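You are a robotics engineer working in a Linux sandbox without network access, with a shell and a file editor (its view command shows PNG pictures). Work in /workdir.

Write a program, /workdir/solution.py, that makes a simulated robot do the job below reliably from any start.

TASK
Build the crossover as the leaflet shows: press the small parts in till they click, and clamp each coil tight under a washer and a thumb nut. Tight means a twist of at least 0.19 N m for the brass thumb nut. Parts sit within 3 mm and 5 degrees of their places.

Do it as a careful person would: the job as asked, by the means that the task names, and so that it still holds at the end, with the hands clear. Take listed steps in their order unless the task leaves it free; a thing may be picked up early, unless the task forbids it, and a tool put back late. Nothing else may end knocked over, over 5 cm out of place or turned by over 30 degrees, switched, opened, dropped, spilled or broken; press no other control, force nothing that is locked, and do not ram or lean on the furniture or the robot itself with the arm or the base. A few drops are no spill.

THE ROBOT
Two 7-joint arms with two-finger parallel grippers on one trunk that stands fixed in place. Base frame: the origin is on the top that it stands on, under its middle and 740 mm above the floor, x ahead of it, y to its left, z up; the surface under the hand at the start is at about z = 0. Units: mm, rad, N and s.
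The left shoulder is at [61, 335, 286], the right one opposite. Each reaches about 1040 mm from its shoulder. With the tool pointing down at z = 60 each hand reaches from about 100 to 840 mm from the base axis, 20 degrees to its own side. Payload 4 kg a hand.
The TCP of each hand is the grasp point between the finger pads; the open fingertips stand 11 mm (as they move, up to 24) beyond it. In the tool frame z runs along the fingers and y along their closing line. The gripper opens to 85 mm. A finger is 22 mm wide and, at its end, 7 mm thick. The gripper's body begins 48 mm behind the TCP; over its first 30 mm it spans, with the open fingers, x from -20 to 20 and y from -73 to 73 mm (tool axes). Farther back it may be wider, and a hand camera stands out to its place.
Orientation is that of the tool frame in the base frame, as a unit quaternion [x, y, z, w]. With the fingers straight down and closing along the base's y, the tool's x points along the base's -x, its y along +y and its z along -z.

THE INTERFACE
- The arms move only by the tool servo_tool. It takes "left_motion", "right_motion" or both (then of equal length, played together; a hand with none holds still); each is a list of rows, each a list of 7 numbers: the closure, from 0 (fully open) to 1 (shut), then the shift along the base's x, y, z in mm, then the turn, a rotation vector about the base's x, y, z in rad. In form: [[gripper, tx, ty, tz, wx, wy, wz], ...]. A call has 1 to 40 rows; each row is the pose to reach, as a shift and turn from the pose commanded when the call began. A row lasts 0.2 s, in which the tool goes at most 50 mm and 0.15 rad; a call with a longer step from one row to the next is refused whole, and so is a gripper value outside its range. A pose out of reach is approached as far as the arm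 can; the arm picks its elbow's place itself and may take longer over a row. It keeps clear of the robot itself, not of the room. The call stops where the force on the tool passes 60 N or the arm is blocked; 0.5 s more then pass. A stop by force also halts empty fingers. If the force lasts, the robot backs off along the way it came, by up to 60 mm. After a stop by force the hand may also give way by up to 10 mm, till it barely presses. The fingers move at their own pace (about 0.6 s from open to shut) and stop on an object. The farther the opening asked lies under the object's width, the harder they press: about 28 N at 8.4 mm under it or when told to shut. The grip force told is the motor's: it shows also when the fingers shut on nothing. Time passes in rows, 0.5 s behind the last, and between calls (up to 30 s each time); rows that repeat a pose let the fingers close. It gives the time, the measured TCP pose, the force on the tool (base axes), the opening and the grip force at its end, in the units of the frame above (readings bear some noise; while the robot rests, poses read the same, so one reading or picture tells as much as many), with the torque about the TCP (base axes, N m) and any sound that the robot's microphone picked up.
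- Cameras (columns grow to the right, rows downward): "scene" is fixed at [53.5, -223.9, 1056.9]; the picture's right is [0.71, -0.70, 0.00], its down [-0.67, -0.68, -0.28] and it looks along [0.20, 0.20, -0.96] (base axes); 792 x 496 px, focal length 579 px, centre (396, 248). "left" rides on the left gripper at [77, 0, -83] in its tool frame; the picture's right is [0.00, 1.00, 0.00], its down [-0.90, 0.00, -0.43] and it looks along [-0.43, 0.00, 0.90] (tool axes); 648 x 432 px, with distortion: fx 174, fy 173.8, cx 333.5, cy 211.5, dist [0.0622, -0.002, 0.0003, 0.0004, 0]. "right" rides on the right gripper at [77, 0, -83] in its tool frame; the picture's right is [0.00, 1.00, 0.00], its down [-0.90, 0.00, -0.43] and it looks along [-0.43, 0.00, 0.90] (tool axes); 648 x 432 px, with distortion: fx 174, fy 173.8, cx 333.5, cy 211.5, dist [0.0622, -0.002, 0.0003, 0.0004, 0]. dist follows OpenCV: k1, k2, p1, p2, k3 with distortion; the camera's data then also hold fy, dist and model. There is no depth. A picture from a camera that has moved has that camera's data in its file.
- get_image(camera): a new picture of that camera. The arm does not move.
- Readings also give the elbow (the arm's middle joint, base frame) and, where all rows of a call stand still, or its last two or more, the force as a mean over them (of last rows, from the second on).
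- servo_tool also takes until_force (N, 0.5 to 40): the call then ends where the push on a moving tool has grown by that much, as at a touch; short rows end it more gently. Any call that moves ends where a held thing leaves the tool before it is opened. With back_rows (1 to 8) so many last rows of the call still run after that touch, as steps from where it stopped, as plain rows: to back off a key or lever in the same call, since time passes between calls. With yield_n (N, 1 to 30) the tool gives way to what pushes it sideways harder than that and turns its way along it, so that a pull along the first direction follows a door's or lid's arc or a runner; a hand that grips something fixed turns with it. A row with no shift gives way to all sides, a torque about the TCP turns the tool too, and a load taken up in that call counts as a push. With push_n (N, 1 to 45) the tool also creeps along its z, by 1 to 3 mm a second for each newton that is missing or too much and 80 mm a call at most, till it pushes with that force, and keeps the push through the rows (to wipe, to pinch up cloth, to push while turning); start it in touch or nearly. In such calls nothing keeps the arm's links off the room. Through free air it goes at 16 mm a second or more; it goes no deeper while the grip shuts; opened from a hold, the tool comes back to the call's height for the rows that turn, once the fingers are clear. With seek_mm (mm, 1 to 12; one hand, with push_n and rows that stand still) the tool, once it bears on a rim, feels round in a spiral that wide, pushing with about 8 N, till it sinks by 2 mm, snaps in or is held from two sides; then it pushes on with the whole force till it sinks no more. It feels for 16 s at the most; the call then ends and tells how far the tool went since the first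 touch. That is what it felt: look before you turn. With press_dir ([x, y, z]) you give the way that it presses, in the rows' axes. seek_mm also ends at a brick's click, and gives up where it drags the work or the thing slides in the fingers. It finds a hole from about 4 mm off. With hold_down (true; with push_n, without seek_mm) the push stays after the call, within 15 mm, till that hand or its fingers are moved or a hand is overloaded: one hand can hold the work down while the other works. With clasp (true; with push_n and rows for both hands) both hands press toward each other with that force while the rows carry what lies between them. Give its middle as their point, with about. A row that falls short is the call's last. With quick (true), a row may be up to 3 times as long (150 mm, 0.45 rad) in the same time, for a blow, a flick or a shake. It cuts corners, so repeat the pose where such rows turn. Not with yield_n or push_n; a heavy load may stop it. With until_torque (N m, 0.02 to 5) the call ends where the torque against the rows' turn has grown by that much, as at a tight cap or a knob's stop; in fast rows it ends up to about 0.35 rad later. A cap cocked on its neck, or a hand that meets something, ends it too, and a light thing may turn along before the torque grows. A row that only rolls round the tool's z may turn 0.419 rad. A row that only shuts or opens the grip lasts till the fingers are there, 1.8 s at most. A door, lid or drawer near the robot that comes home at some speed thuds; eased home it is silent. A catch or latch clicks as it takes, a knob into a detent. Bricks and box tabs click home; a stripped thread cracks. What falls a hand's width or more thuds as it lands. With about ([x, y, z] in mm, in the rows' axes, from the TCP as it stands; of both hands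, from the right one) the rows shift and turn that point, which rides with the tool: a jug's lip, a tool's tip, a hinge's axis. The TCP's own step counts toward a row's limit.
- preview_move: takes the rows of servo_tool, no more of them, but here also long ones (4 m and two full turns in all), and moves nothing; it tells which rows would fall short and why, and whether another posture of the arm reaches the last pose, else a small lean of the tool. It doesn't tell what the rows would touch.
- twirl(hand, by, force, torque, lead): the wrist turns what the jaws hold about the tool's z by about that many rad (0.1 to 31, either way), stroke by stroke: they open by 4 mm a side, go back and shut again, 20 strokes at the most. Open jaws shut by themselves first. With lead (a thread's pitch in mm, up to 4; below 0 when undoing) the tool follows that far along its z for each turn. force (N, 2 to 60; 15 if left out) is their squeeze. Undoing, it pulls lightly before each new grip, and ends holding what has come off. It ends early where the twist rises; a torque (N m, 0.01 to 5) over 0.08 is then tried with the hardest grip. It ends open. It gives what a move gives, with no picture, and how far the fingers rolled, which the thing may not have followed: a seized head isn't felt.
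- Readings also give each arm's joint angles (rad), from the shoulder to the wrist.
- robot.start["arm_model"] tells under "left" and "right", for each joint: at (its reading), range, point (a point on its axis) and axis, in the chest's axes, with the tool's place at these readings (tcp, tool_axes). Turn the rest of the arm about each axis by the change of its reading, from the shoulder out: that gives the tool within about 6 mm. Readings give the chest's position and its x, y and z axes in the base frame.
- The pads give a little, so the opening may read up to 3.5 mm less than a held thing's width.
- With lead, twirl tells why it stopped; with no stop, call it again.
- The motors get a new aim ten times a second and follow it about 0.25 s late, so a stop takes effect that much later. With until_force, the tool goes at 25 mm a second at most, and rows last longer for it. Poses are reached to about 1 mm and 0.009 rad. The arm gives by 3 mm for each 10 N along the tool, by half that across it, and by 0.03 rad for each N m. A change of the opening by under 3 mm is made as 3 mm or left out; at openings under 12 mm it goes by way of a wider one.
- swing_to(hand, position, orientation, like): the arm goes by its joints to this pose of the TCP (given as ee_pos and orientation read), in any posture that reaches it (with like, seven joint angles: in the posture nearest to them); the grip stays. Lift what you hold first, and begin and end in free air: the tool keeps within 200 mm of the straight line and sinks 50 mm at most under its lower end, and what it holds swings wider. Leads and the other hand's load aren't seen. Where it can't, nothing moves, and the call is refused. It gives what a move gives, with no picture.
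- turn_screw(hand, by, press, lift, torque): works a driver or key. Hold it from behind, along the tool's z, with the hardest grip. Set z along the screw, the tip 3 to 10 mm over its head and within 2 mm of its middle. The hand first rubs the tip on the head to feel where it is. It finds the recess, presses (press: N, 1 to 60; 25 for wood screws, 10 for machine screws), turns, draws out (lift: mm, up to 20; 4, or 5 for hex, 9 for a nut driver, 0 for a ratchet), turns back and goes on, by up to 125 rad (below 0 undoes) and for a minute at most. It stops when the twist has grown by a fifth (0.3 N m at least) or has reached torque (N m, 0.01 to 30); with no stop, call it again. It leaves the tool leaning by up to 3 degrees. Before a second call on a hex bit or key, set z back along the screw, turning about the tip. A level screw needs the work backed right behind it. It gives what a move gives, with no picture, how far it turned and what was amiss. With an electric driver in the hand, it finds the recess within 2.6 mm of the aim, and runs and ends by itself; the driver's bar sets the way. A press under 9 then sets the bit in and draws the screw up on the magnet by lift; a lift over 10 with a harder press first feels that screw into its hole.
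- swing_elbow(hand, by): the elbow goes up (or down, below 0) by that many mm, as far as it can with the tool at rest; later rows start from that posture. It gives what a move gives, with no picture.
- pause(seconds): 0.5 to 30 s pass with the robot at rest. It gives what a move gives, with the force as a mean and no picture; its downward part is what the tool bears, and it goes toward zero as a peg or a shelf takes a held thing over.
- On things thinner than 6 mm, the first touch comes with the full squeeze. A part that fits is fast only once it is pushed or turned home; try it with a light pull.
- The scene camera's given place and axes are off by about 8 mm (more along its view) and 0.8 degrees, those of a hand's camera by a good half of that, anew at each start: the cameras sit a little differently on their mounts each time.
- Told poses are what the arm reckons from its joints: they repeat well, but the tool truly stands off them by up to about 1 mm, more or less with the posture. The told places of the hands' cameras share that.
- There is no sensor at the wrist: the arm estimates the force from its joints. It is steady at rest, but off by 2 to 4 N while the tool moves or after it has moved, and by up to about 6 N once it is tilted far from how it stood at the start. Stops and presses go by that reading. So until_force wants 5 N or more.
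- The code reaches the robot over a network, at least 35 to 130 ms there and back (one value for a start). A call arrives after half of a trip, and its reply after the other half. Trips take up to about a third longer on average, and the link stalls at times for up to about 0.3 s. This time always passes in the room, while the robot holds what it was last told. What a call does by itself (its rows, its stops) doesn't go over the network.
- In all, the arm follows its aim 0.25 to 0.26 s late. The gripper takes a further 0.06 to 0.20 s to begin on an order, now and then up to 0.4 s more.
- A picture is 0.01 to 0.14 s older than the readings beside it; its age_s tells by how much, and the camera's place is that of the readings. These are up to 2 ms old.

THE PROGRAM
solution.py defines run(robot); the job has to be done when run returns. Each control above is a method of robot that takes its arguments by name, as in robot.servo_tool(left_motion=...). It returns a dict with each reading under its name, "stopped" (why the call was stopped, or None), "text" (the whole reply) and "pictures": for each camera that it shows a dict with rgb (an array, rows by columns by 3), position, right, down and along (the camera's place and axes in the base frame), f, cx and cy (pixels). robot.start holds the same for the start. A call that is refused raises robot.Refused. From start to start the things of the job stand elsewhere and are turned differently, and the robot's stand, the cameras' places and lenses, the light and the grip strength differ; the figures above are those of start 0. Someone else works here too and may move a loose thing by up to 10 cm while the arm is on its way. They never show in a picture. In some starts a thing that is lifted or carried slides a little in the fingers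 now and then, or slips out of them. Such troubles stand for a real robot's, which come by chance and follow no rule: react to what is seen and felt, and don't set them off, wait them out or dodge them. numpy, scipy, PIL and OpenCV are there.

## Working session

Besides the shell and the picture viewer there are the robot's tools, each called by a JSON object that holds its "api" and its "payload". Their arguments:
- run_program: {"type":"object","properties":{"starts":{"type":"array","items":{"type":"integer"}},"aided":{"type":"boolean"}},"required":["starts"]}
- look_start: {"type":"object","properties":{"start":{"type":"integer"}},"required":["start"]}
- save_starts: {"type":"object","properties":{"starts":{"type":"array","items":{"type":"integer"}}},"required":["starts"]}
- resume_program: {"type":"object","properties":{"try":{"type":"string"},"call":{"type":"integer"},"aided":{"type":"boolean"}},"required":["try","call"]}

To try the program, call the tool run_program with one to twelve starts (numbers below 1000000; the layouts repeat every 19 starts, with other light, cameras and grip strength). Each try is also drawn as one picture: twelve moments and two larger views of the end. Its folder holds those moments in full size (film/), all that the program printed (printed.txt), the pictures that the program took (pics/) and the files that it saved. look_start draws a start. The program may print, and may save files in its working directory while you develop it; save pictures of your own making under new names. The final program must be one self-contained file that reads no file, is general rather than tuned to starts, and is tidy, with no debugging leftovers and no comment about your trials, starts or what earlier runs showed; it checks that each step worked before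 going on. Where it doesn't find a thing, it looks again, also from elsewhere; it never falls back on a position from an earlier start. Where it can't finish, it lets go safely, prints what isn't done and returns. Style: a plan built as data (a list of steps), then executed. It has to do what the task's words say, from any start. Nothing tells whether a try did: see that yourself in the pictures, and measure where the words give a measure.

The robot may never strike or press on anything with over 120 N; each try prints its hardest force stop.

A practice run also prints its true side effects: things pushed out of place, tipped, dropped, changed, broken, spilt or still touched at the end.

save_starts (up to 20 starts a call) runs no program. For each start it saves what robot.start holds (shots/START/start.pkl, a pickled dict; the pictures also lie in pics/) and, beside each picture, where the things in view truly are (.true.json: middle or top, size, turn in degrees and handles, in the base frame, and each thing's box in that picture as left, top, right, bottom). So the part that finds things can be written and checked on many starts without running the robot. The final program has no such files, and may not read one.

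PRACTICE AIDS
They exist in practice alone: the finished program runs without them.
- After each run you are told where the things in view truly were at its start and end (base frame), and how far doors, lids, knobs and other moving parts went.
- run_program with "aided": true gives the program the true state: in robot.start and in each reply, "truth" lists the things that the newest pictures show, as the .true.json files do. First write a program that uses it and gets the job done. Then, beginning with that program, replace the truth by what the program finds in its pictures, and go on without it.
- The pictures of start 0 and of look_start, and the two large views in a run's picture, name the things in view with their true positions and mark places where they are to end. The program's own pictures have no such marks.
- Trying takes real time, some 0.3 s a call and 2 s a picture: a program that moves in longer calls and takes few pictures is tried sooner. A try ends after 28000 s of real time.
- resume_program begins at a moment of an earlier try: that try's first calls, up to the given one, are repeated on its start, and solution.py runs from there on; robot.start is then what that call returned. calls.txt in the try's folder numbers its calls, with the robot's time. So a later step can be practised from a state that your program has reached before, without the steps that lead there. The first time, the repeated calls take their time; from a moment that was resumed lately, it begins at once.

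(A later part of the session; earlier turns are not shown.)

```bash
cd /workdir && cat src/60_plan*
```

```text
# ---------------------------------------------------------------- planning

# A route rises straight to a pose, swings through some postures to above its goal and comes straight down.
Route = namedtuple("Route", "rise postures above goal arrival")
Grasp = namedtuple("Grasp", "pose held width opening gap rank")
Move = namedtuple("Move", "hand part grasp route rest")   # rest: where it is laid down first, if at all
SWING_LEVEL = 72
DETOURS = [(380, 170), (300, 230), (480, 200), (300, 340), (420, 340)]   # radius and height
LEVERS = np.array([600, 600, 300, 500, 300, 330, 90])
GRASP_TILTS = (0, -0.3, 0.3, -0.6, 0.6, -0.8, 0.75, -0.92, -1.04)
GRASP_SHIFTS = (0, 4, -4, 7.5, -7.5, 12, -12)
RESTING_TILTS = (-1.1, 0.8)
DROP = 14  # the most that a part is let fall where there is no other way to turn it over
OPEN_SPOT = np.array([220.0, 0.0, 0.0])  # where both hands reach with any lean


class Space:
    """The room that one hand has among some obstacles, with a given opening and load."""

    def __init__(self, hand, obstacles, opening, kind=None, held=None):
        self.hand, self.obstacles = hand, obstacles
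        self.balls = hand_balls(opening)
        if kind is not None:
            self.balls = np.vstack([self.balls, moved_balls(part_balls(kind), held)])

    def gap(self, pose):
        return self.obstacles.clearance(moved_balls(self.balls, tool_frame(pose)))

    def arm_gap(self, angles):
        return self.obstacles.clearance(self.hand.chain.link_balls(self.hand.chain.forward(angles)[1]))

    def posture_gap(self, angles):
        tool, places, _ = self.hand.chain.forward(angles)
        return self.obstacles.clearance(np.vstack([moved_balls(self.balls, tool), self.hand.chain.link_balls(places)]))

    def follow(self, angles, start, end, margin):
        """The angles after a straight move; None if the arm can't make it or the hand comes too near something."""
        for pose in between([start, end]):
            angles = self.hand.chain.reach(angles, tool_frame(pose))
            if angles is None or self.gap(pose) < margin:
                return None
        return angles

    def can_swing(self, start, end):
        """Whether the straight line between two postures keeps clear and doesn't dip; it may leave a tight spot."""
        margin = min(16, self.posture_gap(start) - 1.5, self.posture_gap(end) - 1.5)
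        line = np.linspace(start, end, 3 + int(np.abs(end - start) @ LEVERS / 30))
        heights = [self.hand.chain.forward(angles)[0][2, 3] for angles in (start, end, *line[2::5])]
        return (min(heights) > min(heights[:2]) - 25
                and all(self.posture_gap(angles) > max(margin, 2) for angles in (end, *line[4::8], *line[4:]))
                and all(self.posture_gap(angles) > margin for angles in line[:4]))

    def aloft(self, pose):
        """Poses near this one from which a swing may begin: with the hand and its load above all parts, if it can be."""
        up = max(0, SWING_LEVEL - lowest_point(self.balls, pose))
        return [raised(pose, up), backed(pose, up / np.cos(pose[4])), raised(pose, up + 50), backed(pose, 50), pose]

    def ways(self, start, end):
        """Postures to go through between two others, the shortest ways first."""
        yield [end]
        middle = (start + end) / 2
        for stops in ([middle], [start, end], [start], [end], [start, np.r_[middle[:6], start[6]], end],
                      [start, np.r_[middle[:6], start[6]], np.r_[middle[:6], end[6]], end]):
            for radius, height in DETOURS:
                yield [self.hand.chain.upright(stop, radius, height) for stop in stops] + [end]

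    def endings(self, goal, onward):
        """The poses and postures from which the hand can come straight to a goal, and go on from there."""
        for above in self.aloft(goal):
            found = []
            for angles in self.hand.chain.postures(above):
                arrival = self.follow(angles, above, goal, min(4, self.gap(goal) - 1))
                last = None if arrival is None else onward(arrival)
                if last is not None and min(self.arm_gap(arrival), self.arm_gap(last)) > 12:
                    found.append((above, angles, arrival))
            if found:
                return found
        return []

    def route(self, start, angles, goal, onward=lambda angles: angles, endings=None, escapes=()):
        """A free way from a pose and its angles to a goal; None if there is none."""
        endings = sorted(endings or self.endings(goal, onward), key=lambda end: np.abs(end[1] - angles).sum())
        margin = min(4, self.gap(start) - 1)
        for (above, end, arrival), rise in itertools.product(endings, [*self.aloft(start), *escapes]):
            first = angles if np.allclose(rise, start) else self.follow(angles, start, rise, margin)
            for postures in self.ways(first, end) if first is not None else ():
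                if all(self.can_swing(*leg) for leg in zip([first] + postures, postures)):
                    return Route(rise, postures, above, goal, arrival)
        return None


def escapes(pose):
    """Poses to which a cramped hand may first go straight: higher, aside and more upright."""
    shifts = grid((40, 120), (0, -80, 80), (0, -80, 80))[:, ::-1]
    return [np.r_[pose[:3] + shift, pose[3], lean * pose[4:]] for shift in shifts for lean in (0, 0.5, 1)]


def in_reach(hand, pose):
    return any(map(hand.chain.allows, hand.chain.rough_postures(pose)))


def grip_lines(kind):
    """Where the jaws may close on a part: the line and its middle in the part's frame, the width and a cost."""
    middle = np.zeros(3)
    if kind.shape == "disc":
        return [(line, middle, kind.size[0], 0) for line in ring(1, 0, 16)[:8]] + [(UP, middle, kind.size[2], 0)]
    lines = [(line, middle, width, 0) for line, width in zip(np.eye(3), kind.size)]
    if kind.shape == "tube":
        lines += [(unit(np.array([0, side, 1])), middle, kind.size[1], 0) for side in (-1, 1)]
    if 0 < kind.pitch < 2 * FINGER_HALF:
        lines[2] = (UP, -UP * PIN_LENGTH / 2, kind.size[2] + PIN_LENGTH, 3)
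    return lines


def grasp_poses(part):
    """Each way to set the pads on a part as it lies: the tool's pose, the part's width and a cost."""
    kind, rotation = part.kind, part.place[:3, :3]
    heights = apply(part.place, body_points(kind))[:, 2]
    lowest = heights.min() + 1.8
    axis = rotation @ round_axis(kind)
    for line, middle, width, cost in grip_lines(kind):
        closing, middle = rotation @ line, apply(part.place, middle)
        if abs(closing[2]) > 0.45:
            continue
        curved = axis.any() and abs(axis[2]) < 0.7 and abs(axis @ closing) < 0.5
        if curved:
            lows = [middle[2] - kind.size[1] / 2 + kind.grip]
        else:
            lows = [max(lowest, heights.max() - min(kind.size) + kind.grip), middle[2] + 1]
        for sign, tilt, low in itertools.product((1, -1), GRASP_TILTS, lows):
            if low > heights.max() - 4.5 or kind.pitch and line[2] and abs(tilt) > 0.6:
                continue
            pose = np.array([0, 0, 0, heading(sign * closing) - np.pi / 2, tilt, np.arcsin(sign * closing[2])])
            tips = grid((-FINGER_HALF, FINGER_HALF), (-width / 2, width / 2), [fingertip(width)])
            tips = apply(tool_frame(pose), tips)
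            pose[:2] = (middle - tips.mean(axis=0) + level(pose[3]) * FINGER_HALF * np.cos(tilt) * tilt)[:2]
            pose[2] = max(low - curved * 2 * FINGER_HALF * abs(np.sin(tilt)), lowest) - tips[:, 2].min()
            yield pose, width, cost + 2 * (low > lows[0]) + abs(tilt) * (2 if curved else 1)


def grasp_gap(hand, obstacles, pose, width, opening):
    """The room round the hand as it comes down open and as it shuts."""
    gaps = [Space(hand, obstacles, opening).gap(raised(pose, up)) for up in (0, HOVER / 2, HOVER)]
    return min(gaps + [Space(hand, obstacles, width).gap(pose)])


def centred(held, planned):
    """A part's frame in the hand once the jaws have squared it and drawn it to their middle."""
    turn = turn_between(planned[:3, :3], held[:3, :3])[1]
    return frame((held[0, 3], planned[1, 3], held[2, 3]), spin((0, 1, 0), turn) @ planned[:3, :3])


def tool_poses_at(place, kind, held, tilts):
    """The tool's poses that bring a held part to a place, with the hand level and tilted within limits."""
    poses = []
    for symmetry in symmetries(kind):
        tool = place @ symmetry @ inverse(held)
        if tool[2, 2] < -0.3 and abs(tool[2, 1]) < 0.06:
            poses.append(tool_pose(tool))
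    return [pose for pose in poses if tilts[0] <= pose[4] <= tilts[1]]


def seat_poses(step, board, held):
    if step.kind.shape == "tube" and abs(held[1, 0]) > 0.5 or step.kind.pitch and abs(held[1, 2]) > 0.5:
        return []
    tilts = (-0.1, 0.72) if step.kind.pitch else (-0.07, 0.07)
    return tool_poses_at(board @ frame(step.seat), step.kind, held, tilts)


def seat_hover(step):
    """How far over its seat a part clears the fitting."""
    lowest = step.seat[2] + outer_points(step.kind)[:, 2].min()
    return FITTING_TOPS[step.fitting] + 7 - lowest


def resting_poses(place, kind, held, width, drop=DROP):
    """The tool's poses that lay a held part at a place, or let it fall the last bit where the hand can't go so low."""
    poses = tool_poses_at(place, kind, held, RESTING_TILTS)
    lifts = [2 - lowest_point(hand_balls(width + 8), pose) for pose in poses]
    return [raised(pose, max(lift, 0)) for pose, lift in zip(poses, lifts) if lift < drop]


def resting_turns(part):
    """How a part may be laid down: the usual way, a nut that is upside down on its rim, or else as it lies."""
    same = levelled(part.place)[:3, :3]
    halfway = [spin((1, 0, 0), np.pi / 2)] if part.kind == NUT and same[2, 2] < -0.5 else []
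    return [lying_turn(part.kind), *halfway, same]


class Planner:
    """Chooses the hand, the grasp and, for a part that lies awkwardly, a better place to lay it."""

    def __init__(self, rig, world):
        self.rig, self.world = rig, world
        self.failed = []  # the moves that went wrong in this step

    def doubts(self, hand, pose, opening):
        """What speaks against a grasp: a long turn, a shoulder that the robot may shun, and like ones that failed."""
        cramped = Space(hand, Obstacles(SHOULDERS), opening).gap(pose) < 13
        near = (20, 20, 20, 0.2, 0.1, 1)
        failed = sum(move.hand is hand and all(np.abs(facing_like(move.grasp.pose, pose) - pose) < near)
                     for move in self.failed)
        return 0.1 * abs(wrap(pose[3] - hand.pose[3])) + 3 * cramped + 1.5 * failed

    def obstacles(self, hand, without=None, fitting="", more=(BENCH_TOP,)):
        """The other arm counts at its berth, since it goes there first."""
        return Obstacles(self.world.solids(without, fitting) + list(more), hand.other.chain.balls(hand.other.berth))

    def grasps(self, hand, part, without, wanted=lambda held: True, least_gap=1.2):
        """The wanted grasps that are in reach and have room, the best first."""
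        obstacles, found = self.obstacles(hand, without, more=()), []
        for middle, width, cost in grasp_poses(part):
            if lowest_point(hand_balls(width) * (1, 1, 1, 1.1), middle) < 1 or not in_reach(hand, middle):
                continue
            for aside in GRASP_SHIFTS:
                pose = np.r_[middle[:3] + aside * np.cos(middle[4]) * level(middle[3]), middle[3:]]
                held = inverse(tool_frame(pose)) @ part.place
                if not wanted(held) or abs(aside) > 8 and (least_gap > 0 or width > 26):
                    break
                gap, play = max((min(grasp_gap(hand, obstacles, pose, width, width + play), play / 2), play)
                                for play in (14, 10, 7, 5))
                if gap > least_gap:
                    rank = min(gap, 5, 3 * gap) - cost - 0.25 * abs(aside) - self.doubts(hand, pose, width + play)
                    found.append(Grasp(pose, held, width, width + play, gap, rank))
                if gap > 4 or gap < -9:
                    break
        return sorted(found, key=lambda grasp: -grasp.rank)

    def delivery(self, hand, part, held, width, start, angles, goals, hover, fitting=""):
        """The first goal to which the held part can be carried and lowered, with the route to above it."""
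        carrying = Space(hand, self.obstacles(hand, part), width, part.kind, held)
        leaving = Space(hand, self.obstacles(hand, part, fitting), width + 8)

        def effort(goal):
            return min((np.abs(end - angles).sum() + 1.2 * abs(end[6]) for end in hand.chain.rough_postures(goal)
                        if hand.chain.allows(end)), default=np.inf)

        for goal in sorted(goals, key=effort):
            over = raised(goal, hover)
            if in_reach(hand, goal) and min(leaving.gap(goal), carrying.gap(over) - 2) > 1:
                route = carrying.route(start, angles, over, lambda end: leaving.follow(end, over, raised(goal, -1), -1))
                if route:
                    return goal, route
        return None

    def approach(self, hand, part, without, grasp):
        """The route to the hover pose of a grasp that the arm can come down to; None if there is none."""
        space = Space(hand, self.obstacles(hand, without, more=(part.solid(), BENCH_TOP)), grasp.opening)
        hover = raised(grasp.pose, HOVER)
        return space.route(hand.pose, hand.angles, hover, lambda end: space.follow(end, hover, grasp.pose, -np.inf))

    def hands_for(self, point):
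        return sorted(self.rig.hands, key=lambda hand: 60 * hand.parked - hand.side * point[1])

    def direct_move(self, step, part, without, least_rank, tries=4):
        for hand in self.hands_for(part.middle):
            def goals(held):
                return [pose for pose in seat_poses(step, hand.board, held) if in_reach(hand, pose)]

            for grasp in self.grasps(hand, part, without, goals)[:tries]:
                route = grasp.rank >= least_rank and self.approach(hand, part, without, grasp)
                if route and self.delivery(hand, without, grasp.held, grasp.width, route.goal, route.arrival,
                                           goals(grasp.held), seat_hover(step), step.fitting):
                    return Move(hand, part, grasp, route, None)
        return None

    def free_places(self, part, near, turn):
        """Places with this turn on the bare bench and with room round them, the nearest first."""
        kind, obstacles = part.kind, Obstacles(self.world.solids(part))
        spots = apply(self.world.board, grid(np.arange(-360, 361, 40), np.arange(-330, 91, 40), [12]))
        spots = [spot for spot in spots if obstacles.clearance(with_radius([spot], 0)) > kind.size[0] / 2 + 24]
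        spots.sort(key=lambda spot: np.linalg.norm((spot - near[:3])[:2]) + 0.5 * np.linalg.norm(spot - OPEN_SPOT))
        count = 12 if kind.pitch else 1 if abs(turn[2] @ round_axis(kind)) > 0.9 else 4
        return [frame((*spot[:2], np.abs(turn[2]) @ kind.size / 2), spin(UP, 2 * np.pi * k / count) @ turn)
                for spot in spots for k in range(count)]

    def carrying_move(self, part, grasps, places, drop=DROP, suits=lambda index: True):
        """A move that takes the part with one of the hands' grasps to the first of the places that suits."""
        def targets(hand, grasp):
            for index, place in enumerate(places):
                goals = [pose for pose in resting_poses(place, part.kind, grasp.held, grasp.width, drop)
                         if in_reach(hand, pose)]
                if goals and suits(index):
                    yield place, goals

        grasps = [(hand, grasp) for hand, grasp in grasps
                  if places and resting_poses(places[0], part.kind, grasp.held, grasp.width, drop)]
        routes = ((hand, grasp, self.approach(hand, part, part, grasp)) for hand, grasp in grasps)
        for hand, grasp, route in itertools.islice((entry for entry in routes if entry[2]), 10):
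            for place, goals in itertools.islice(targets(hand, grasp), 25):
                if self.delivery(hand, part, grasp.held, grasp.width, route.goal, route.arrival, goals, HOVER):
                    return Move(hand, part, grasp, route, place)
        return None

    def any_grasps(self, part, least_gap):
        grasps = [(hand, grasp) for hand in self.hands_for(part.middle)
                  for grasp in self.grasps(hand, part, part, least_gap=least_gap)]
        return sorted(grasps, key=lambda pair: -pair[1].rank)

    def resting_move(self, step, part):
        """A move to a place from where the part can go straight to its seat."""
        places = self.free_places(part, part.middle, lying_turn(part.kind))

        @functools.cache
        def suits(index):
            return self.direct_move(step, Part(part.kind, places[index]), part, 3, tries=2) is not None

        return self.carrying_move(part, self.any_grasps(part, 1.2), places, 3, suits)

    def clearing_move(self, part, least_gap):
        """A move that only brings the part into the open, in front of the robot."""
        grasps = self.any_grasps(part, least_gap)
        for turn in resting_turns(part):
            places = [place for place in self.free_places(part, OPEN_SPOT, turn)
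                      if np.linalg.norm(place[:3, 3] - part.middle) > 50]
            move = self.carrying_move(part, grasps, places)
            if move:
                return move
        return None

    def choose(self, step):
        parts = sorted(self.world.loose(step.kind),
                       key=lambda part: np.linalg.norm(part.middle - apply(self.world.board, step.seat)))
        ways = [lambda part: not part.awkward and self.direct_move(step, part, part, 1.5),
                lambda part: self.resting_move(step, part),
                lambda part: not part.awkward and self.direct_move(step, part, part, -5),
                lambda part: self.clearing_move(part, 1.2),
                lambda part: self.clearing_move(part, -2)]
        for way, part in sorted(itertools.product(ways, parts), key=lambda pair: not pair[1].awkward):
            move = way(part)
            if move:
                return move
        return None
```

```bash
cd /workdir && cat src/70_build*
```

```text
# ---------------------------------------------------------------- building

CLEAR, HIGH = 105, 335  # heights of a hand: over the work, and over everything on the bench
BERTHS = [(0.9, HIGH), (0.5, HIGH), (0.1, 520), (-0.2, 520)]  # where an idle hand waits: outward angle and height
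UNSEEN_BENCH = box_solid(-2000, 2000, -2000, 2000, 280)
ATTEMPTS, TROUBLES, TWIRLS = 14, 6, 7  # the most for one step
# Calibration poses over the board, and the places that each hand surveys: for the left hand, in the board's frame.
BOARD_VIEWS = [(0, 35, 105, 0, 0), (0, 10, 95, 0, 0.35), (-15, 0, 100, 0.8, -0.3), (0, 0, 130, 1.2, 0),
               (20, 0, 100, 1.57, 0), (0, -25, 100, 2.6, -0.1)]
SURVEY_POINTS = [(-60, -230), (-260, -200), (-280, -10), (-290, 170), (-100, 50)]
BOARD_POINTS = [(0, -60), (-90, -60), (-90, 50), (0, 50)]
OUTER_POINTS = [(-110, -400), (-330, -380), (-450, -180), (-460, 50), (-440, 240)]
SEARCH_ROUNDS = [(BOARD_POINTS, 195, 0), (SURVEY_POINTS, 220, 0.8), (OUTER_POINTS, 260, 0), (SURVEY_POINTS, 300, -0.8)]

# How each shape is felt into its fitting: the shifts to try along the hand's x and y, the pushes at each, and how far
# over its seat they aim.
Feel = namedtuple("Feel", "shifts forces aim")
FEELS = {"tube": Feel([(0, 0), (1.4, 0), (-1.4, 0), (0, 1.3), (0, -1.3), (2.8, 0), (-2.8, 0)], (10, 10), 2),
         "block": Feel([(0, 0), (0, -1.5), (0, 1.5), (1.8, 0), (-1.8, 0)], (10, 20), -8),
         "disc": Feel([(0, 0), (2, 0), (-2, 0), (0, 2), (0, -2)], (10, 10), -1)}


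class Builder:
    def __init__(self, robot):
        self.rig = Rig(robot)
        self.world = self.planner = None

    # ---- getting about

    def space(self, hand, opening):
        solids = self.world.solids(hand.part) if self.world else ROBOT_SOLIDS + [UNSEEN_BENCH]
        obstacles = Obstacles(solids + [BENCH_TOP], hand.other.chain.balls(hand.other.angles))
        return Space(hand, obstacles, opening, hand.part and hand.part.kind, hand.held)

    def travel(self, hand, goals, margin=10):
        """Goes to the first of these poses to which there is a free way; tells whether there was one."""
        space = self.space(hand, hand.opening)
        for goal in goals:
            route = space.gap(goal) > margin and space.route(hand.pose, hand.angles, goal)
            if route:
                hand.drive(route)
                return True
        return False

    def choose_berth(self, hand):
        space = Space(hand, Obstacles(self.world.solids()), FULL_OPENING)
        berths = [hand.chain.upright([-angle, 0, 0, 0, 0, 0, 0], radius, height)
                  for (angle, height), radius in itertools.product(BERTHS, (400, 330, 270))]
        hand.berth = max(berths, key=lambda berth: min(space.posture_gap(berth), 30))

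    def park(self, hand):
        if not hand.parked:
            goal = tool_pose(hand.chain.forward(hand.berth)[0])
            route = self.space(hand, hand.opening).route(
                hand.pose, hand.angles, goal, endings=[(goal, hand.berth, hand.berth)], escapes=escapes(hand.pose))
            if route is None:
                raise Trouble(f"the {hand.name} hand has no way out of the other's way")
            hand.drive(route)

    def look_over(self, hand, point, height=250, turn=0.0):
        """A picture from straight over a point; None if this hand can't get there."""
        self.park(hand.other)
        poses = []
        for up, yaw in itertools.product((0, 30, 90), (0, 0.8, -0.8, 1.6, -1.6, 2.4, -2.4, np.pi)):
            pose = np.array([0, 0, 0, hand.pose[3] + turn + yaw, -0.1, 0])
            pose[:3] = np.r_[point[:2], height + up] - apply(tool_frame(pose), CAMERA_MOUNT[:3, 3])
            poses.append(pose)
        if not self.travel(hand, poses, margin=30):
            return None
        if hand.opening < FULL_OPENING - 5:
            hand.set_opening(FULL_OPENING)
        return hand.look()

    # ---- finding things

    def find_bench(self):
        """Looks for the board from high up; till the room is known, the hands only go straight inward."""
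        for hand in self.rig.hands:
            hand.aim_opening(FULL_OPENING)
            hand.go(at_height(hand.pose, HIGH))
        views = []
        for x, y, tilt in ((330, 150, -0.1), (360, 130, -0.4), (350, 260, -0.3)):
            for hand in sorted(self.rig.hands, key=lambda hand: hand.side * hand.pose[1]):
                space = self.space(hand, hand.opening)
                for yaw in (0, 0.4, -0.4, 0.8, -0.8):
                    pose = np.array([x, y * hand.side, HIGH, yaw * hand.side, tilt, 0])
                    angles = space.follow(hand.angles, hand.pose, pose, 10)
                    if angles is not None and space.arm_gap(angles) > 10:
                        hand.go(pose)
                        break
                views.append((hand, hand.look()))
            board = find_board([view for _, view in views])
            if board is not None:
                self.world = World(board)
                self.planner = Planner(self.rig, self.world)
                for hand in self.rig.hands:
                    self.choose_berth(hand)
                return views
        raise Trouble("the board is nowhere to be seen")

    def calibrate_hand(self, hand):
        self.park(hand.other)
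        board, views = self.world.board, []
        for up in (0, 25, 50):
            for x, y, z, yaw, tilt in BOARD_VIEWS:
                pose = np.r_[apply(board, (x * hand.side, y, z + up)), heading(board[:3, 1]) + yaw * hand.side, tilt, 0]
                if self.travel(hand, [pose, raised(pose, 40)]):
                    views.append(hand.look())
            fit = calibrate(views, board) if len(views) >= 4 else None
            if fit:
                hand.mount, hand.board = fit
                return views
        raise Trouble(f"the {hand.name} camera doesn't make out the board's print")

    def survey(self, hand, points=SURVEY_POINTS, height=250, turn=0.0):
        views = [self.look_over(hand, apply(self.world.board, (x * hand.side, y, 0)), height, turn * hand.side)
                 for x, y in points]
        return [view for view in views if view]

    def measure_bench(self):
        """Finds the board, calibrates both cameras on it, and finds the leaflet."""
        overviews = self.find_bench()
        views = []
        for hand in self.rig.hands:
            own = self.calibrate_hand(hand)
            hand.bench = bench_colour(own, hand.board)
            for view in own + [view for taker, view in overviews if taker is hand]:
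                view.mount, view.bench = hand.mount, hand.bench
                views.append(view)
        self.world = self.planner.world = World(self.rig.hands[0].board)
        leaflet = find_leaflet(self.world, views)
        if leaflet is not None:
            self.world.leaflet, self.world.leaflet_half = leaflet, LEAFLET_HALF + 6

    def find_parts(self):
        left, right = self.rig.hands
        update_parts(self.world, self.survey(right) + self.survey(left))
        if self.world.missing():
            update_parts(self.world, [view for hand in (left, right) for view in self.survey(hand, SURVEY_POINTS, 200, 0.8)])

    def look_round(self, point):
        """Close pictures of a point from above and from all sides, as far as one hand can take them."""
        best = []
        for hand in self.planner.hands_for(point):
            if len(best) < 3:
                views = [self.look_over(hand, point + shift, 195) for shift in (0, *ring(70, 0, 4))]
                best = max(best, [view for view in views if view], key=len)
        return best

    def searches(self, points):
        """Sets of pictures: round these points, and then ever farther over the bench."""
        for point in points:
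            yield self.look_round(point)
        for search_round in SEARCH_ROUNDS:
            for hand in self.rig.hands:
                yield self.survey(hand, *search_round)

    def inspections(self, kind, points):
        """Sightings from close by of whatever may be a missing part of this kind."""
        visited = []
        for views in filter(None, self.searches(points)):
            update_parts(self.world, views, skip=kind)
            for point in leads(self.world, views, kind):
                if all(np.linalg.norm((point - other)[:2]) > 15 for other in visited):
                    visited.append(point)
                    near = len(views) > 2 and np.linalg.norm((point - views[0].eye)[:2]) < 25
                    yield fit_fallen(self.world, views if near else self.look_round(point) or views, kind, point)

    def search(self, kind):
        """Makes sure of where the parts of a kind are. Weak sightings only count once all has been searched."""
        lost, weak = [part for part in self.world.loose(kind) if part.doubted], []
        self.world.parts = [part for part in self.world.parts if part not in lost]
        for seen in self.inspections(kind, [part.middle for part in lost]) if kind in self.world.missing() else ():
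            if seen.score > SURE:
                self.world.parts.append(seen.part)
            elif seen.score > LEAD:
                weak.append(seen)
            if kind not in self.world.missing():
                return
        self.world.parts += best_reading(weak, [kind] * self.world.missing()[kind])
        if not self.world.loose(kind):
            raise Trouble(f"no {kind.name} is to be seen")

    # ---- taking and laying down

    def pick(self, move):
        """Takes the part; tells False if it no longer lies as the move was planned."""
        hand, part, grasp = move.hand, move.part, move.grasp
        self.park(hand.other)
        hand.drive(move.route, grasp.opening)
        update_parts(self.world, [hand.look()])
        if part.doubted or part not in self.world.parts:
            return False
        pose = facing_like(tool_pose(part.place @ inverse(grasp.held)), grasp.pose)
        obstacles = self.planner.obstacles(hand, part, more=())
        if (np.abs((pose - grasp.pose) / (8, 8, 3, 0.15, 0.1, 0.1)).max() > 1
                or grasp_gap(hand, obstacles, pose, grasp.width, grasp.opening) < min(0.5, grasp.gap - 0.7)):
            return False
        part.doubted = True
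        hand.go(raised(pose, HOVER - 8))
        if hand.feel_to(pose) and hand.feel_to(pose) and hand.pose[2] > pose[2] + 2:
            raise Trouble(f"the fingers met something on the way down to the {part.kind.name}")
        if not hand.grips(grasp.width):
            hand.set_opening(grasp.opening)
            raise Trouble(f"the fingers didn't get the {part.kind.name} squarely")
        hand.part, hand.held = part, centred(inverse(hand.tool) @ part.place, grasp.held)
        hand.origin = hand.tool @ hand.held
        hand.rise()
        return True

    def carry(self, hand, goals, hover, fitting=""):
        """Brings the held part over one of the goals and tells which; None if none can be had."""
        found = self.planner.delivery(hand, hand.part, hand.held, hand.opening, hand.pose, hand.angles,
                                      goals, hover, fitting)
        if found is None:
            return None
        hand.drive(found[1])
        return found[0]

    def let_go(self, hand):
        part = hand.give_up_part()
        hand.set_opening(hand.opening + 9)
        return part

    def lay_down(self, hand, planned=None):
        """Lays the held part on the bench, or else back as it was found. Only a plain, planned move leaves no doubt."""
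        part = hand.part
        places = self.planner.free_places(part, hand.pose, lying_turn(part.kind)) + [hand.origin]
        for place in places if planned is None else [planned] + places:
            goal = self.carry(hand, resting_poses(place, part.kind, hand.held, hand.opening), HOVER)
            if goal is not None:
                hand.feel_to(raised(goal, -0.5), force=8)
                self.let_go(hand)
                part.doubted = part.awkward or place is not planned or not np.allclose(place[2, :3], lying_turn(part.kind)[2])
                part.place, part.awkward = place, False
                hand.rise()
                return
        raise Failure(f"there is no room to lay the {part.kind.name} down")

    # ---- the leaflet's actions; each begins with the part in the hand

    def over_seat(self, hand, step):
        """Holds the part over its seat and checks how it sits in the fingers; gives the tool's pose at the seat."""
        hover = seat_hover(step)
        goal = self.carry(hand, seat_poses(step, hand.board, hand.held), hover, step.fitting)
        if goal is None:
            raise Trouble(f"there is no way to bring the {step.kind.name} to {step.fitting}")
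        seat = tool_frame(goal) @ hand.held
        hand.held = measure_carried(hand.look(), step.kind, hand.held)
        goal = tool_pose(seat @ inverse(hand.held))
        hand.go(raised(goal, hover - 3))
        return goal

    def feel_in(self, hand, step):
        """Lowers the part into its fitting, a little aside if it bears on a rim; gives the tool's pose at the seat."""
        seat, feel = self.over_seat(hand, step), FEELS[step.kind.shape]
        self.rig.clicked = False
        for shift in feel.shifts:
            goal = np.r_[apply(level_frame(*seat[:3], seat[3]), (*shift, 0)), seat[3:]]
            if any(shift):
                hand.go(at_height(goal, hand.pose[2] + 2.5))
            for force in feel.forces:
                if self.rig.clicked or not hand.feel_to(raised(goal, feel.aim), force, step=2.5):
                    break
                goal[:2] = hand.pose[:2]
                if hand.pose[2] < goal[2] + feel.aim + 2.5:
                    break
            height = hand.pose[2] - goal[2]
            if self.rig.clicked or -4 < height < step.kind.entry:
                return goal
            if height < 0:
                break
        raise Trouble(f"the {step.kind.name} doesn't find its way in")

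    def fingertips_click(self, hand, top):
        """Presses on a point with the shut fingertips; tells whether the part under them clicked."""
        pose = np.r_[top + UP * fingertip(0), hand.pose[3], 0, 0]
        hand.aim_opening(0)
        hand.go(raised(pose, 24))
        hand.go(raised(pose, 11))
        for force in (24, 36):
            hand.feel_to(raised(pose, -0.5 * force - 2), force, step=1.5)
            if self.rig.clicked:
                return True
        hand.go(raised(pose, 24))
        return self.rig.clicked

    def press_in(self, hand, step):
        """Sets the part in its clip or socket and presses on its top till it clicks; else takes it back."""
        goal = self.feel_in(hand, step)
        grip, width = hand.pose, hand.opening
        part = self.let_go(hand)
        if self.rig.clicked:
            return
        hand.rise(step.kind.size[2] + 14)
        if self.fingertips_click(hand, apply(tool_frame(goal) @ hand.held, UP * step.kind.size[2] / 2)):
            return
        hand.aim_opening(width + 9)
        hand.go(raised(grip, HOVER))
        hand.feel_to(grip)
        if hand.grips(width):
            hand.part = part
        else:
            hand.set_opening(width + 9)
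        raise Trouble(f"the {step.kind.name} doesn't click in")

    def slide_on(self, hand, step):
        self.feel_in(hand, step)
        self.let_go(hand)

    def is_tight(self, hand):
        """Twists on with the hardest grip. On a tight nut the pads ride over its facets, which spreads them."""
        if not hand.grips(NUT.size[0]):
            return False
        openings = [hand.opening]
        for _ in range(9):
            hand.servo([tool_pose(hand.aim) - (0, 0, 0, 0.06, 0, 0)] * 2)
            openings.append(hand.opening)
        hand.set_opening(NUT.size[0] + 10)
        return np.ptp(openings) > 0.45

    def screw_on(self, hand, step):
        """Sets the nut on its stud and twirls it down till it is tight."""
        lowest = self.feel_in(hand, step)[2]
        (x, y, _), z = self.let_go(hand).middle, hand.pose[2]
        for _ in range(TWIRLS):
            hand.go(np.array([x, y, max(z, lowest), hand.pose[3], 0, 0]))
            reply = hand.call("twirl", hand=hand.name, by=31, force=15, torque=NUT_TORQUE, lead=THREAD_PITCH)
            hand.aim_opening(NUT.size[0] + 10)
            z -= THREAD_PITCH * abs(reply.get("fingers rolled", 0)) / (2 * np.pi)
            if hand.opening < NUT.size[0] - 4:
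                raise Trouble("the thumb nut has come off its stud")
            if reply["stopped"] and z < lowest + 3 and self.is_tight(hand):
                return
        raise Failure("the thumb nut doesn't come tight")

    # ---- a whole step

    def choose_move(self, step):
        self.search(step.kind)
        move = self.planner.choose(step)
        if move is None:
            for part in self.world.loose(step.kind):
                part.doubted = True
            for hand in self.rig.hands:
                self.park(hand)
            raise Trouble(f"there is no safe way to take the {step.kind.name}")
        return move

    def make_move(self, step, move):
        """One pick and place: to the step's seat, or to a place from where the part is better to take."""
        hand, part = move.hand, move.part
        if not self.pick(move):
            return
        if move.rest is not None:
            self.lay_down(hand, move.rest)
            return
        getattr(self, step.action)(hand, step)
        part.place, part.fitting, part.doubted = hand.board @ frame(step.seat), step.fitting, False

    def free_hands(self):
        """Lifts the hands off the work and lays down what they still hold."""
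        for hand in self.rig.hands:
            if hand.pose[2] < CLEAR - 10:
                hand.rise(CLEAR - hand.pose[2])
            if hand.part:
                self.lay_down(hand)

    def do(self, step):
        troubles, self.planner.failed = 0, []
        for _ in range(ATTEMPTS):
            move = None
            try:
                self.free_hands()
                move = self.choose_move(step)
                self.make_move(step, move)
            except Trouble as trouble:
                print(f"{step.fitting}: {trouble}")
                troubles += 1
                self.planner.failed += [move] if move else []
            if any((part.kind, part.fitting) == (step.kind, step.fitting) for part in self.world.parts):
                return
            if troubles == TROUBLES:
                break
        raise Failure(f"the {step.kind.name} could not be fitted")

    def stand_clear(self):
        """Puts down whatever is still held and takes both hands away."""
        for action in (self.free_hands, self.put_down_here, *[functools.partial(self.park, h) for h in self.rig.hands]):
            try:
                action()
            except Failure as failure:
                print(failure)

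    def put_down_here(self):
        for hand in self.rig.hands:
            if hand.part:
                hand.feel_to(at_height(hand.pose, 0), force=8)
                self.let_go(hand)
                hand.rise()


def run(robot):
    builder, todo = Builder(robot), list(PLAN)
    try:
        builder.measure_bench()
        builder.find_parts()
        while todo:
            builder.do(todo[0])
            todo.pop(0)
    except Failure as failure:
        print(f"Stopped: {failure}")
    if builder.world:
        builder.stand_clear()
    for step in todo:
        print(f"Not done: {step.kind.name} at {step.fitting}")
    if not todo:
        print("The crossover is built.")
```

```bash
cd /workdir && cat t56.py; cat xlog.py; cat xspy.py; cat xdrop.py; cat dev.py; ls runs/033* | head -20
```

```text
"""t56.py RUN STEP: the notes of a step, short"""
import re,sys
for a in sys.argv[2:]:
    s,i=a.split(':'); txt=open(f'runs/{sys.argv[1]}_start{s}/trace.txt').read()
    blk=next(b for b in re.split(r'\n(?=-- )',txt)[1:] if b.startswith(f'-- {i} ')); out=[]; call=0
    for l in blk.split('\n'):
        m=re.match(r'(\d+) ',l)
        if m:
            call=m[1]
            if 'grips<pick' in l: out.append('      grip w '+re.search(r' w (\S+)',l)[1]+' '+re.search(r'-> (\[.*?\])',l)[1])
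        elif 'UPDATE' not in l and 'GOAL' not in l and not re.search(r'LEADS .* \[\] ',l): out.append(f'{call} '+re.sub(r'\s+',' ',l.replace('.0,',',').replace('.0]',']'))[:150])
    print(s,*out[:int(__import__('os').environ.get('N',16))],sep='\n')

# ---- logging of every view, for offline work
import pickle, sys, time as _time
np.set_printoptions(suppress=True, linewidth=200, precision=2)
LOG = dict(views=[], notes=[])
_look = Hand.look
def _logged_look(self):
    reply = self.rig.robot.get_image(camera=self.name)
    v = View(reply["pictures"][self.name], self.tool[:3, 3], self.opening, self.mount, self.bench)
    v.truth = reply.get("truth"); v.index = len(LOG['views']) + 1
    d = {k: x for k, x in vars(v).items() if k != 'rgb'}
    b = BUILDER[0]
    d.update(hand=self.name, caller=sys._getframe(1).f_code.co_name, part=self.part and self.part.kind.name, held=self.held, time=self.rig.readings['time'],
             board=self.board, step=STEP[0], parts=b.world and [(p.kind.name, p.place.copy(), p.fitting) for p in b.world.parts],
             other=self.other.angles, angles=self.angles)
    LOG['views'].append(d)
    return v
Hand.look = _logged_look
BUILDER, STEP = [None], [None]
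_init = Builder.__init__
def _init2(self, robot):
    _init(self, robot); BUILDER[0] = self
Builder.__init__ = _init2
_do = Builder.do
def _do2(self, step):
    STEP[0] = PLAN.index(step); print(f"-- {STEP[0]} {step.kind.name} t={self.rig.readings['time']:.0f} view {len(LOG['views'])} call {_N[0]}", file=_TR, flush=True); _do(self, step)
Builder.do = _do2
_pick = Builder.pick
def _pick2(self, move):
    print(f"   pick {move.hand.name} at {move.part.middle.round(0)} yaw/tilt {move.grasp.pose[3:5]} w {move.grasp.width} gap {move.grasp.gap:.1f} rank {move.grasp.rank:.1f} rest {None if move.rest is None else move.rest[:2, 3].round(0)}", file=_TR, flush=True)
    return _pick(self, move)
Builder.pick = _pick2
_run = run
def run(robot):
    t0 = _time.time()
    try:
        _run(robot)
    finally:
        b = BUILDER[0]
        LOG['cal'] = {h.name: (h.mount, h.board) for h in b.rig.hands}; LOG['bench'] = {h.name: h.bench for h in b.rig.hands}
        LOG['leaflet'] = b.world and b.world.leaflet
        LOG['start'] = {k: v for k, v in robot.start.items() if k != 'pictures'}
        pickle.dump(LOG, open('log.pkl', 'wb'))
        print('real', round(_time.time() - t0), 's; sim', b.rig.readings['time'])
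_TR = open('trace.txt', 'w'); _N = [0]
_call = Rig.call
def _call2(self, control, **a):
    _N[0] += 1; _t = _time.time()
    try: r = _call(self, control, **a)
    except Trouble as e:
        print(_N[0], control, 'REFUSED', e, file=_TR, flush=True); raise
    h = next(x for x in self.hands if a.get('hand') == x.name or f'{x.name}_motion' in a)
    f = sys._getframe(1); chain = []
    while f and len(chain) < 6: chain.append(f.f_code.co_name); f = f.f_back
    rows = a.get(f'{h.name}_motion')
    print(_N[0], f"{r['time']:.1f}", f'[{_time.time() - _t:.1f}]', h.name[0], '<'.join(c for c in chain if c[0] not in '_<' and c not in ('call', 'servo')), rows and (len(rows), np.array(rows[-1])), {k: v for k, v in a.items() if k in ('until_force', 'push_n', 'seek_mm', 'until_torque')} or '',
          '->', h.pose, 'j7', round(h.angles[6], 1), 'w', h.opening, 'F', h.reading('contact_force'), 'Tz', h.reading('wrist_torque')[2], r['stopped'] or '', r.get('heard') or '',
          {k: v for k, v in r.items() if k not in KNOWN and 'mean' not in k and 'allow' not in k} or '', file=_TR, flush=True)
    return r
KNOWN = {f'{h}_{k}' for h in ('left', 'right') for k in ('ee_pos', 'orientation', 'contact_force', 'wrist_torque', 'grip_width', 'grasp_force', 'joint angles', 'elbow')} | {'time', 'stopped', 'text', 'pictures', 'truth', 'chest position', 'chest axes', 'heard'}
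Rig.call = _call2
_look2 = Hand.look
def _logged_look2(self):
    _N[0] += 1; v = _look2(self); LOG['views'][-1].update(call=_N[0], caller=sys._getframe(1).f_code.co_name); return v
Hand.look = _logged_look2

def _tinit2(self, *a):
    Exception.__init__(self, *a); print('TROUBLE', *a, file=_TR, flush=True)
Trouble.__init__ = _tinit2

# ---- spies: what perception concluded, beside the truth where it is given
import resource as _res
def _truths(view): return view.truth['things'] if isinstance(view.truth, dict) else view.truth or []
def _off(view, kind, place):
    c = apply(place, [0, 0, -4 if kind.pitch else 0])
    o = min([o for o in _truths(view) if kind_of(o) == kind], key=lambda o: np.linalg.norm(o['centre'] - c), default=None)
    return o and f"true{np.round(view.tool[:3, :3].T @ (o['centre'] - c), 1)} tilt {o['tilt']}"
def _note(*a): print('   ', *a, file=_TR, flush=True)
_mc, _up, _fi, _fc = measure_carried, update_parts, Builder.feel_in, Builder.over_seat
def _delta(a, b): return np.round(b[:3, 3] - a[:3, 3], 1)
def measure_carried(view, kind, held):
    r = _mc(view, kind, held); _note('CARRIED', kind.name, _delta(held, r), _off(view, kind, view.tool @ r)); return r
def _over(self, hand, step):
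    g = _fc(self, hand, step); _note('GOAL', step.kind.name, g.round(2).tolist()); return g
Builder.over_seat = _over
def update_parts(world, views, skip=None):
    before = {id(p): (p, p.place.copy()) for p in world.parts}; t = _time.process_time(); _up(world, views, skip)
    ch = [f"{'?' * int(p.doubted)}{p.kind.name}{' new' + str(p.middle.round(0)) if id(p) not in before else ''}" for p in world.parts
          if p.doubted or id(p) not in before or np.linalg.norm(p.middle - before[id(p)][1][:3, 3]) > 3]
    _note('UPDATE', len(views), f'{_time.process_time() - t:.1f}s', f'{_res.getrusage(0).ru_maxrss >> 10}MB', ch if before else '', dict((k.name, n) for k, n in world.missing().items()) or '')

_ff, _ld = fit_fallen, leads
LOG['fits'] = []
def fit_fallen(world, views, kind, point, count=6):
    t = _time.process_time(); r = _ff(world, views, kind, point, count); B = inverse(world.board)
    LOG['fits'].append(dict(views=[v.index - 1 for v in views], kind=kind.name, point=point, count=count, score=r.score, place=r.part.place, awkward=r.part.awkward, step=STEP[0],
                            parts=[(p.kind.name, p.place.copy(), p.fitting) for p in world.parts]))
    if count == 6: _note('INSPECT', kind.name, len(views), f'{r.score:.2f}', 'awk' * int(r.part.awkward), apply(B, r.part.middle).round(), r.part.place[2, :3].round(1), _off(views[0], kind, r.part.place), f'{_time.process_time() - t:.0f}s')
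    return r
def leads(world, views, kind):
    t = _time.process_time(); r = _ld(world, views, kind); _note('LEADS', kind.name, [apply(inverse(world.board), p).round().tolist() for p in r], f'{_time.process_time() - t:.0f}s'); return r

# ---- stress: each part is let fall once over the board
_over2, _dropped, _do3 = Builder.over_seat, set(), Builder.do
def _over3(self, hand, step):
    if step not in _dropped:
        _dropped.add(step); rng = np.random.default_rng(int(abs(hand.board[0, 3] * 1000)) + PLAN.index(step))
        for _ in range(20):
            at = apply(hand.board, (rng.uniform(-135, 135), rng.uniform(-90, 90), 0)); goals = seat_poses(step, hand.board, hand.held)
            goals = [np.r_[g[:2] + at[:2] - apply(hand.board, step.seat)[:2], g[2] - step.seat[2] + 82, g[3] + rng.uniform(-.8, .8), g[4] + rng.uniform(-.3, .1), rng.uniform(-.15, .15)] for g in goals]
            if self.travel(hand, goals, 5):
                _note('DROP', step.kind.name, apply(inverse(hand.board), (hand.tool @ hand.held)[:3, 3]).round())
                hand.set_opening(min(85, hand.opening + 20)); hand.set_opening(0)
    return _over2(self, hand, step)
Builder.over_seat = _over3
def _do4(self, step):
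    try: _do3(self, step)
    except Failure as f: print('FAILED', step.kind.name, step.fitting, f); _note('FAILED', step.kind.name)
Builder.do = _do4
PLAN_ALL = PLAN
Builder.screw_on = Builder.slide_on
import pickle,cv2,numpy as np,json,glob,sys,os
import core
from core import *
np.set_printoptions(suppress=True,linewidth=180,precision=2)
exec(open('/workdir/xtruth.py').read())
KIND={s.kind.name:s.kind for s in PLAN}
def load(run):
    L=pickle.load(open(f'/workdir/runs/{run}/log.pkl','rb'))
    files=[f for f in sorted(glob.glob(f'/workdir/runs/{run}/pics/*.png'),key=lambda f:int(os.path.basename(f).split('_')[0])) if not os.path.basename(f).startswith('000')]
    files=files[len(files)-len(L['views']):]
    vs=[]
    for d,f in zip(L['views'],files):
        assert d['hand'] in f,(d['hand'],f)
        v=View.__new__(View); v.__dict__.update(d); v.file=f; v.rgb=np.ascontiguousarray(cv2.imread(f)[...,::-1]); v.mount=L['cal'][d['hand']][0]; v.board=L['cal'][d['hand']][1]; vs.append(v)
    for h in ('left','right'):
        b=bench_colour([v for v in vs if v.hand==h and v.caller=='calibrate_hand'] or [v for v in vs if v.hand==h],L['cal'][h][1])
        for v in vs:
            if v.hand==h: v.bench=b
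    return L,vs
def bgr(v): return np.ascontiguousarray(v.rgb[...,::-1].clip(0,255).astype(np.uint8))
def sheet(ims,cols,out='v/a.png'):
    H=max(i.shape[0] for i in ims);W=max(i.shape[1] for i in ims)
    ims=[cv2.copyMakeBorder(i,0,H-i.shape[0],0,W-i.shape[1],0) for i in ims]
    while len(ims)%cols: ims.append(np.zeros_like(ims[0]))
    cv2.imwrite(out,np.vstack([np.hstack(ims[i:i+cols]) for i in range(0,len(ims),cols)]))
def crop(v,point,half=50,sc=3,marks=(),text=''):
    c=v.project(np.array(point,float)); M=np.array([[-sc,0,sc*(c[0]+half)],[0,-sc,sc*(c[1]+half)]])
    im=cv2.warpAffine(bgr(v),M,(2*half*sc,2*half*sc),flags=cv2.INTER_CUBIC)
    for pts,col in marks:
        for p in (pts if np.shape(pts)[-1]==2 else v.project(pts)).reshape(-1,2): cv2.circle(im,tuple(int(round(x*16)) for x in M@np.r_[p,1]),12,col,-1,cv2.LINE_AA,4)
    for k,t in enumerate(text.split('\n')): cv2.putText(im,t,(2,12+13*k),0,.42,(0,255,255),1)
    return im
def ray(v,px):
    K=np.array([[v.focal[0],0,v.centre[0]],[0,v.focal[1],v.centre[1]],[0,0,1]])
    u=cv2.undistortPointsIter(np.array([[px]],float),K,v.dist,None,None,(3,50,1e-9))[0,0]
    d=(v.tool@v.mount)[:3,:3]@np.r_[u,1]; return d/np.linalg.norm(d)
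def tri(vs,pxs):
    A=np.zeros((3,3));b=np.zeros(3)
    for v,p in zip(vs,pxs):
        d=ray(v,p);M=np.eye(3)-np.outer(d,d);A+=M;b+=M@v.eye
    x=np.linalg.solve(A,b); return x,[np.round(v.project(x)-p,1).tolist() for v,p in zip(vs,pxs)]
RUNS=sorted([os.path.basename(p) for p in glob.glob('/workdir/runs/02[23]_start*') if p[-11:]!='022_start12'],key=lambda r:int(r.split('start')[1]))
def truths(v): return v.truth['things'] if isinstance(v.truth,dict) else v.truth or []
def true_parts(vs):
    out=[]
    for v in vs:
        for o in truths(v):
            if kind_of(o):
                p=truth_part(o)
                if all(np.linalg.norm(q.middle-p.middle)>6 for q in out): out.append(p)
    return out
def world_of(L):
    w=World(L['cal']['left'][1]); w.leaflet,w.leaflet_half=L['leaflet'],LEAFLET_HALF+3; return w
COLS=[(120,120,120),(0,0,255),(0,170,0),(255,0,0),(0,160,255),(200,0,200),(160,160,0),(0,0,0)]
def scatter(sets,xr,yr,label='',size=600):
    im=np.full((size,size,3),255,np.uint8); f=lambda x,y:(int((x-xr[0])/(xr[1]-xr[0])*size),int((yr[1]-y)/(yr[1]-yr[0])*size))
    st=lambda r:0.1 if r[1]-r[0]<1.6 else 0.5
    for x in np.arange(np.ceil(xr[0]/st(xr))*st(xr),xr[1],st(xr)): cv2.line(im,f(x,yr[0]),f(x,yr[1]),(225,)*3); cv2.putText(im,f'{x:.1f}',(f(x,0)[0]-10,size-4),0,.4,0)
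    for y in np.arange(np.ceil(yr[0]/st(yr))*st(yr),yr[1],st(yr)): cv2.line(im,f(xr[0],y),f(xr[1],y),(225,)*3); cv2.putText(im,f'{y:.1f}',(2,f(0,y)[1]+4),0,.4,0)
    for i,(k,x,y) in enumerate(sets):
        for a,b in zip(x,y): cv2.circle(im,f(a,b),1,COLS[i],-1)
    for i,(k,x,y) in enumerate(sets): cv2.putText(im,k,(size-130,16+14*i),0,.45,COLS[i])
    cv2.putText(im,label,(40,14),0,.5,0); return im
runs/033_start70:
calls.txt
film
film.png
log.pkl
pics
printed.txt
solution.py
trace.txt

runs/033_start71:
calls.txt
film
film.png
log.pkl
pics
printed.txt
solution.py
trace.txt
```

```bash
cd /workdir && N=30 python3 t56.py 033 75:4 74:4 2>&1 | cut -c1-220
```

```text
75
0 -- 4 resistor t=3235 view 479 call 1429
1430  pick left at [219. 57. 6.] yaw/tilt [-1.58 -0.92] w 48 gap 7.0 rank 3.9 rest None
      grip w 48.0 [220.4   50.5   23.2   -1.57  -0.92  -0.  ]
1441  DROP resistor [ 86. -50. 78.]
1443 TROUBLE the resistor slipped out of the fingers
1456  LEADS resistor [[87, -26, 18], [87, -26, 18], [-84, -75, 28], [-59, -76, 19], [-91, -77, 18]] 12s
1456  INSPECT resistor 5 1.33 awk [ 87. -26. 18.] [ 0. 1. -0.] true[-0.6 0.8 -0.6] tilt 90 3s
1456  pick left at [364. -68. 18.] yaw/tilt [-3.03 -0.6 ] w 48 gap 5.6 rank 2.3 rest [220. 60.]
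      grip w 48.0 [357.4  -68.    42.8   -3.03  -0.6    0.  ]
1486  LEADS resistor [[139, -175, 13]] 4s
1499  INSPECT resistor 5 0.37 [ 138. -178. 6.] [-0. 0. 1.] true[-131.2 -114.1 -18.4] tilt 90 2s
1510  LEADS resistor [[137, -175, 8]] 11s
1521  LEADS resistor [[-63, -75, 33], [117, 137, 34]] 12s
1534  INSPECT resistor 5 0.00 awk [-45. -77. 42.] [-0.2 -0.1 1. ] true[59.9 23.1 19.4] tilt 0 2s
1547  INSPECT resistor 5 0.14 [119. 121. 6.] [-0. -0. 1.] true[-240.8 -12.3 -48.4] tilt 0 2s
1563  LEADS resistor [[130, -175, 16], [-18, 36, 43]] 8s
1573  INSPECT resistor 5 0.19 awk [-30. 18. 18.] [0. 0. 1.] true[-56.1 29.3 -16.3] tilt 0 3s
1586  LEADS resistor [[-1, -2, 43], [-4, -7, 18], [-75, -3, 18], [53, -24, 23], [53, 6, 18]] 7s
1596  INSPECT resistor 5 0.23 awk [ 19. -15. 18.] [ 0. -0. 1.] true[ 50.6 -87. -5.6] tilt 0 3s
1609  INSPECT resistor 5 0.00 awk [-65. -20. 36.] [-1. -0. -0.] true[ 13.8 -13.2 12.5] tilt 0 3s
1622  INSPECT resistor 5 0.25 awk [ 65. -39. 18.] [ 0. -0. 1.] true[-100.8 -104.2 -21.2] tilt 0 3s
1632  INSPECT resistor 5 0.20 awk [ 38. -10. 18.] [-0. -0. 1.] true[-98.3 -65.1 -20.8] tilt 0 3s
1658  LEADS resistor [[139, -178, 8]] 3s
1673  LEADS resistor [[-42, -163, 39], [139, -182, 8], [19, -55, 18]] 6s
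1683  INSPECT resistor 5 0.00 [ -39. -170. 6.] [-0. 1. 0.] true[ 0.7 1. -0.4] tilt 90 3s
1693  INSPECT resistor 5 0.00 awk [ 12. -69. 53.] [-0. 0.6 0.8] true[-56.9 90.5 19.4] tilt 0 3s
1708  LEADS resistor [[-20, -15, 44], [-27, -39, 42]] 7s
1721  INSPECT resistor 5 0.00 awk [-12. -23. 18.] [ 0. 0. -1.] true[ 55.3 -40.7 2.8] tilt 0 3s
1731  INSPECT resistor 5 0.18 awk [-25. -55. 18.] [ 0. -0. 1.] true[65.5 -8. -4.2] tilt 0 3s
1731 TROUBLE no resistor is to be seen
74
0 -- 4 resistor t=3340 view 510 call 1487
1488  pick left at [174. -10. 6.] yaw/tilt [-0.52 -0.92] w 48 gap 5.0 rank 3.8 rest None
      grip w 48.1 [179.7  -16.3   22.9   -0.53  -0.92  -0.  ]
1500  DROP resistor [-136. 44. 77.]
1502 TROUBLE the resistor slipped out of the fingers
1532  LEADS resistor [[-91, -76, 19]] 8s
1545  INSPECT resistor 5 0.28 awk [-83. -78. 18.] [0. 0. 1.] true[34.5 47. -6.2] tilt 0 2s
1555  LEADS resistor [[-112, -7, 26], [-8, 20, 29]] 7s
1565  INSPECT resistor 5 0.16 awk [-116. -24. 21.] [-0.1 0.7 0.7] true[-4.4 39. -5.4] tilt 0 3s
1575  INSPECT resistor 5 0.27 awk [-2. 7. 18.] [-0. -0. 1.] true[ 52.3 -65.2 -4. ] tilt 0 3s
1588  LEADS resistor [[-5, -5, 31], [-65, 4, 22], [16, 21, 52]] 11s
1601  INSPECT resistor 5 0.23 awk [ 4. -10. 18.] [-0. -0. 1.] true[ 60.3 -60.6 -3.5] tilt 0 3s
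1611  INSPECT resistor 5 0.00 awk [-57. -7. 59.] [0. 0.3 0.9] true[ 7.4 -24. 32.8] tilt 0 3s
1621  INSPECT resistor 5 0.17 awk [14. 9. 18.] [ 0. -0. 1.] true[ 56.1 -81. -3.9] tilt 0 3s
1653  LEADS resistor [[298, 229, 51]] 2s
1661  INSPECT resistor 4 0.24 awk [292. 231. 58.] [-0.6 -0.1 0.8] true[-290.5 -345.6 2.8] tilt 0 2s
1676  LEADS resistor [[-5, 35, 31], [-8, 21, 31], [-10, 36, 39], [221, -176, 9]] 9s
1686  INSPECT resistor 5 0.14 awk [-18. 17. 18.] [0. 0. 1.] true[35.4 64.1 -5.7] tilt 0 3s
1701  INSPECT resistor 5 0.00 awk [ 216. -170. 0.] [-0. 0.1 1. ] true[-137.6 -299.7 -42.9] tilt 0 2s
1713  LEADS resistor [[-8, -7, 31], [56, -35, 24], [48, 9, 45]] 9s
1723  INSPECT resistor 5 0.00 awk [ 66. -50. 45.] [0.2 0.5 0.8] true[116.7 -92.3 29.6] tilt 0 2s
1733  INSPECT resistor 5 0.19 awk [42. -7. 18.] [-0. 0. 1.] true[ 69.2 -101.4 -2.7] tilt 0 3s
1733 TROUBLE no resistor is to be seen
1744  LEADS resistor [[225, -176, 7]] 9s
1759  INSPECT resistor 5 0.00 awk [ 217. -170. -0.] [-0. -0.1 1. ] true[-136.4 -301.6 -41.3] tilt 0 3s
1779  LEADS resistor [[-111, -2, 41], [-14, 17, 39], [-20, 21, 51], [-23, 36, 47]] 7s
1789  INSPECT resistor 5 0.28 awk [-119. -16. 18.] [ 0. -0. 1.] true[-10.7 37. -10.7] tilt 0 3s
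1799  INSPECT resistor 5 0.27 awk [-5. 7. 18.] [0. 0. 1.] true[ 48.4 -63.9 -4.6] tilt 0 2s
1809  INSPECT resistor 5 0.12 awk [-16. 17. 18.] [0. 0. 1.] true[ 33.9 -66.1 -6.2] tilt 0 3s
1822  LEADS resistor [[2, 11, 23], [-69, 4, 22], [18, 22, 53]] 8s
```

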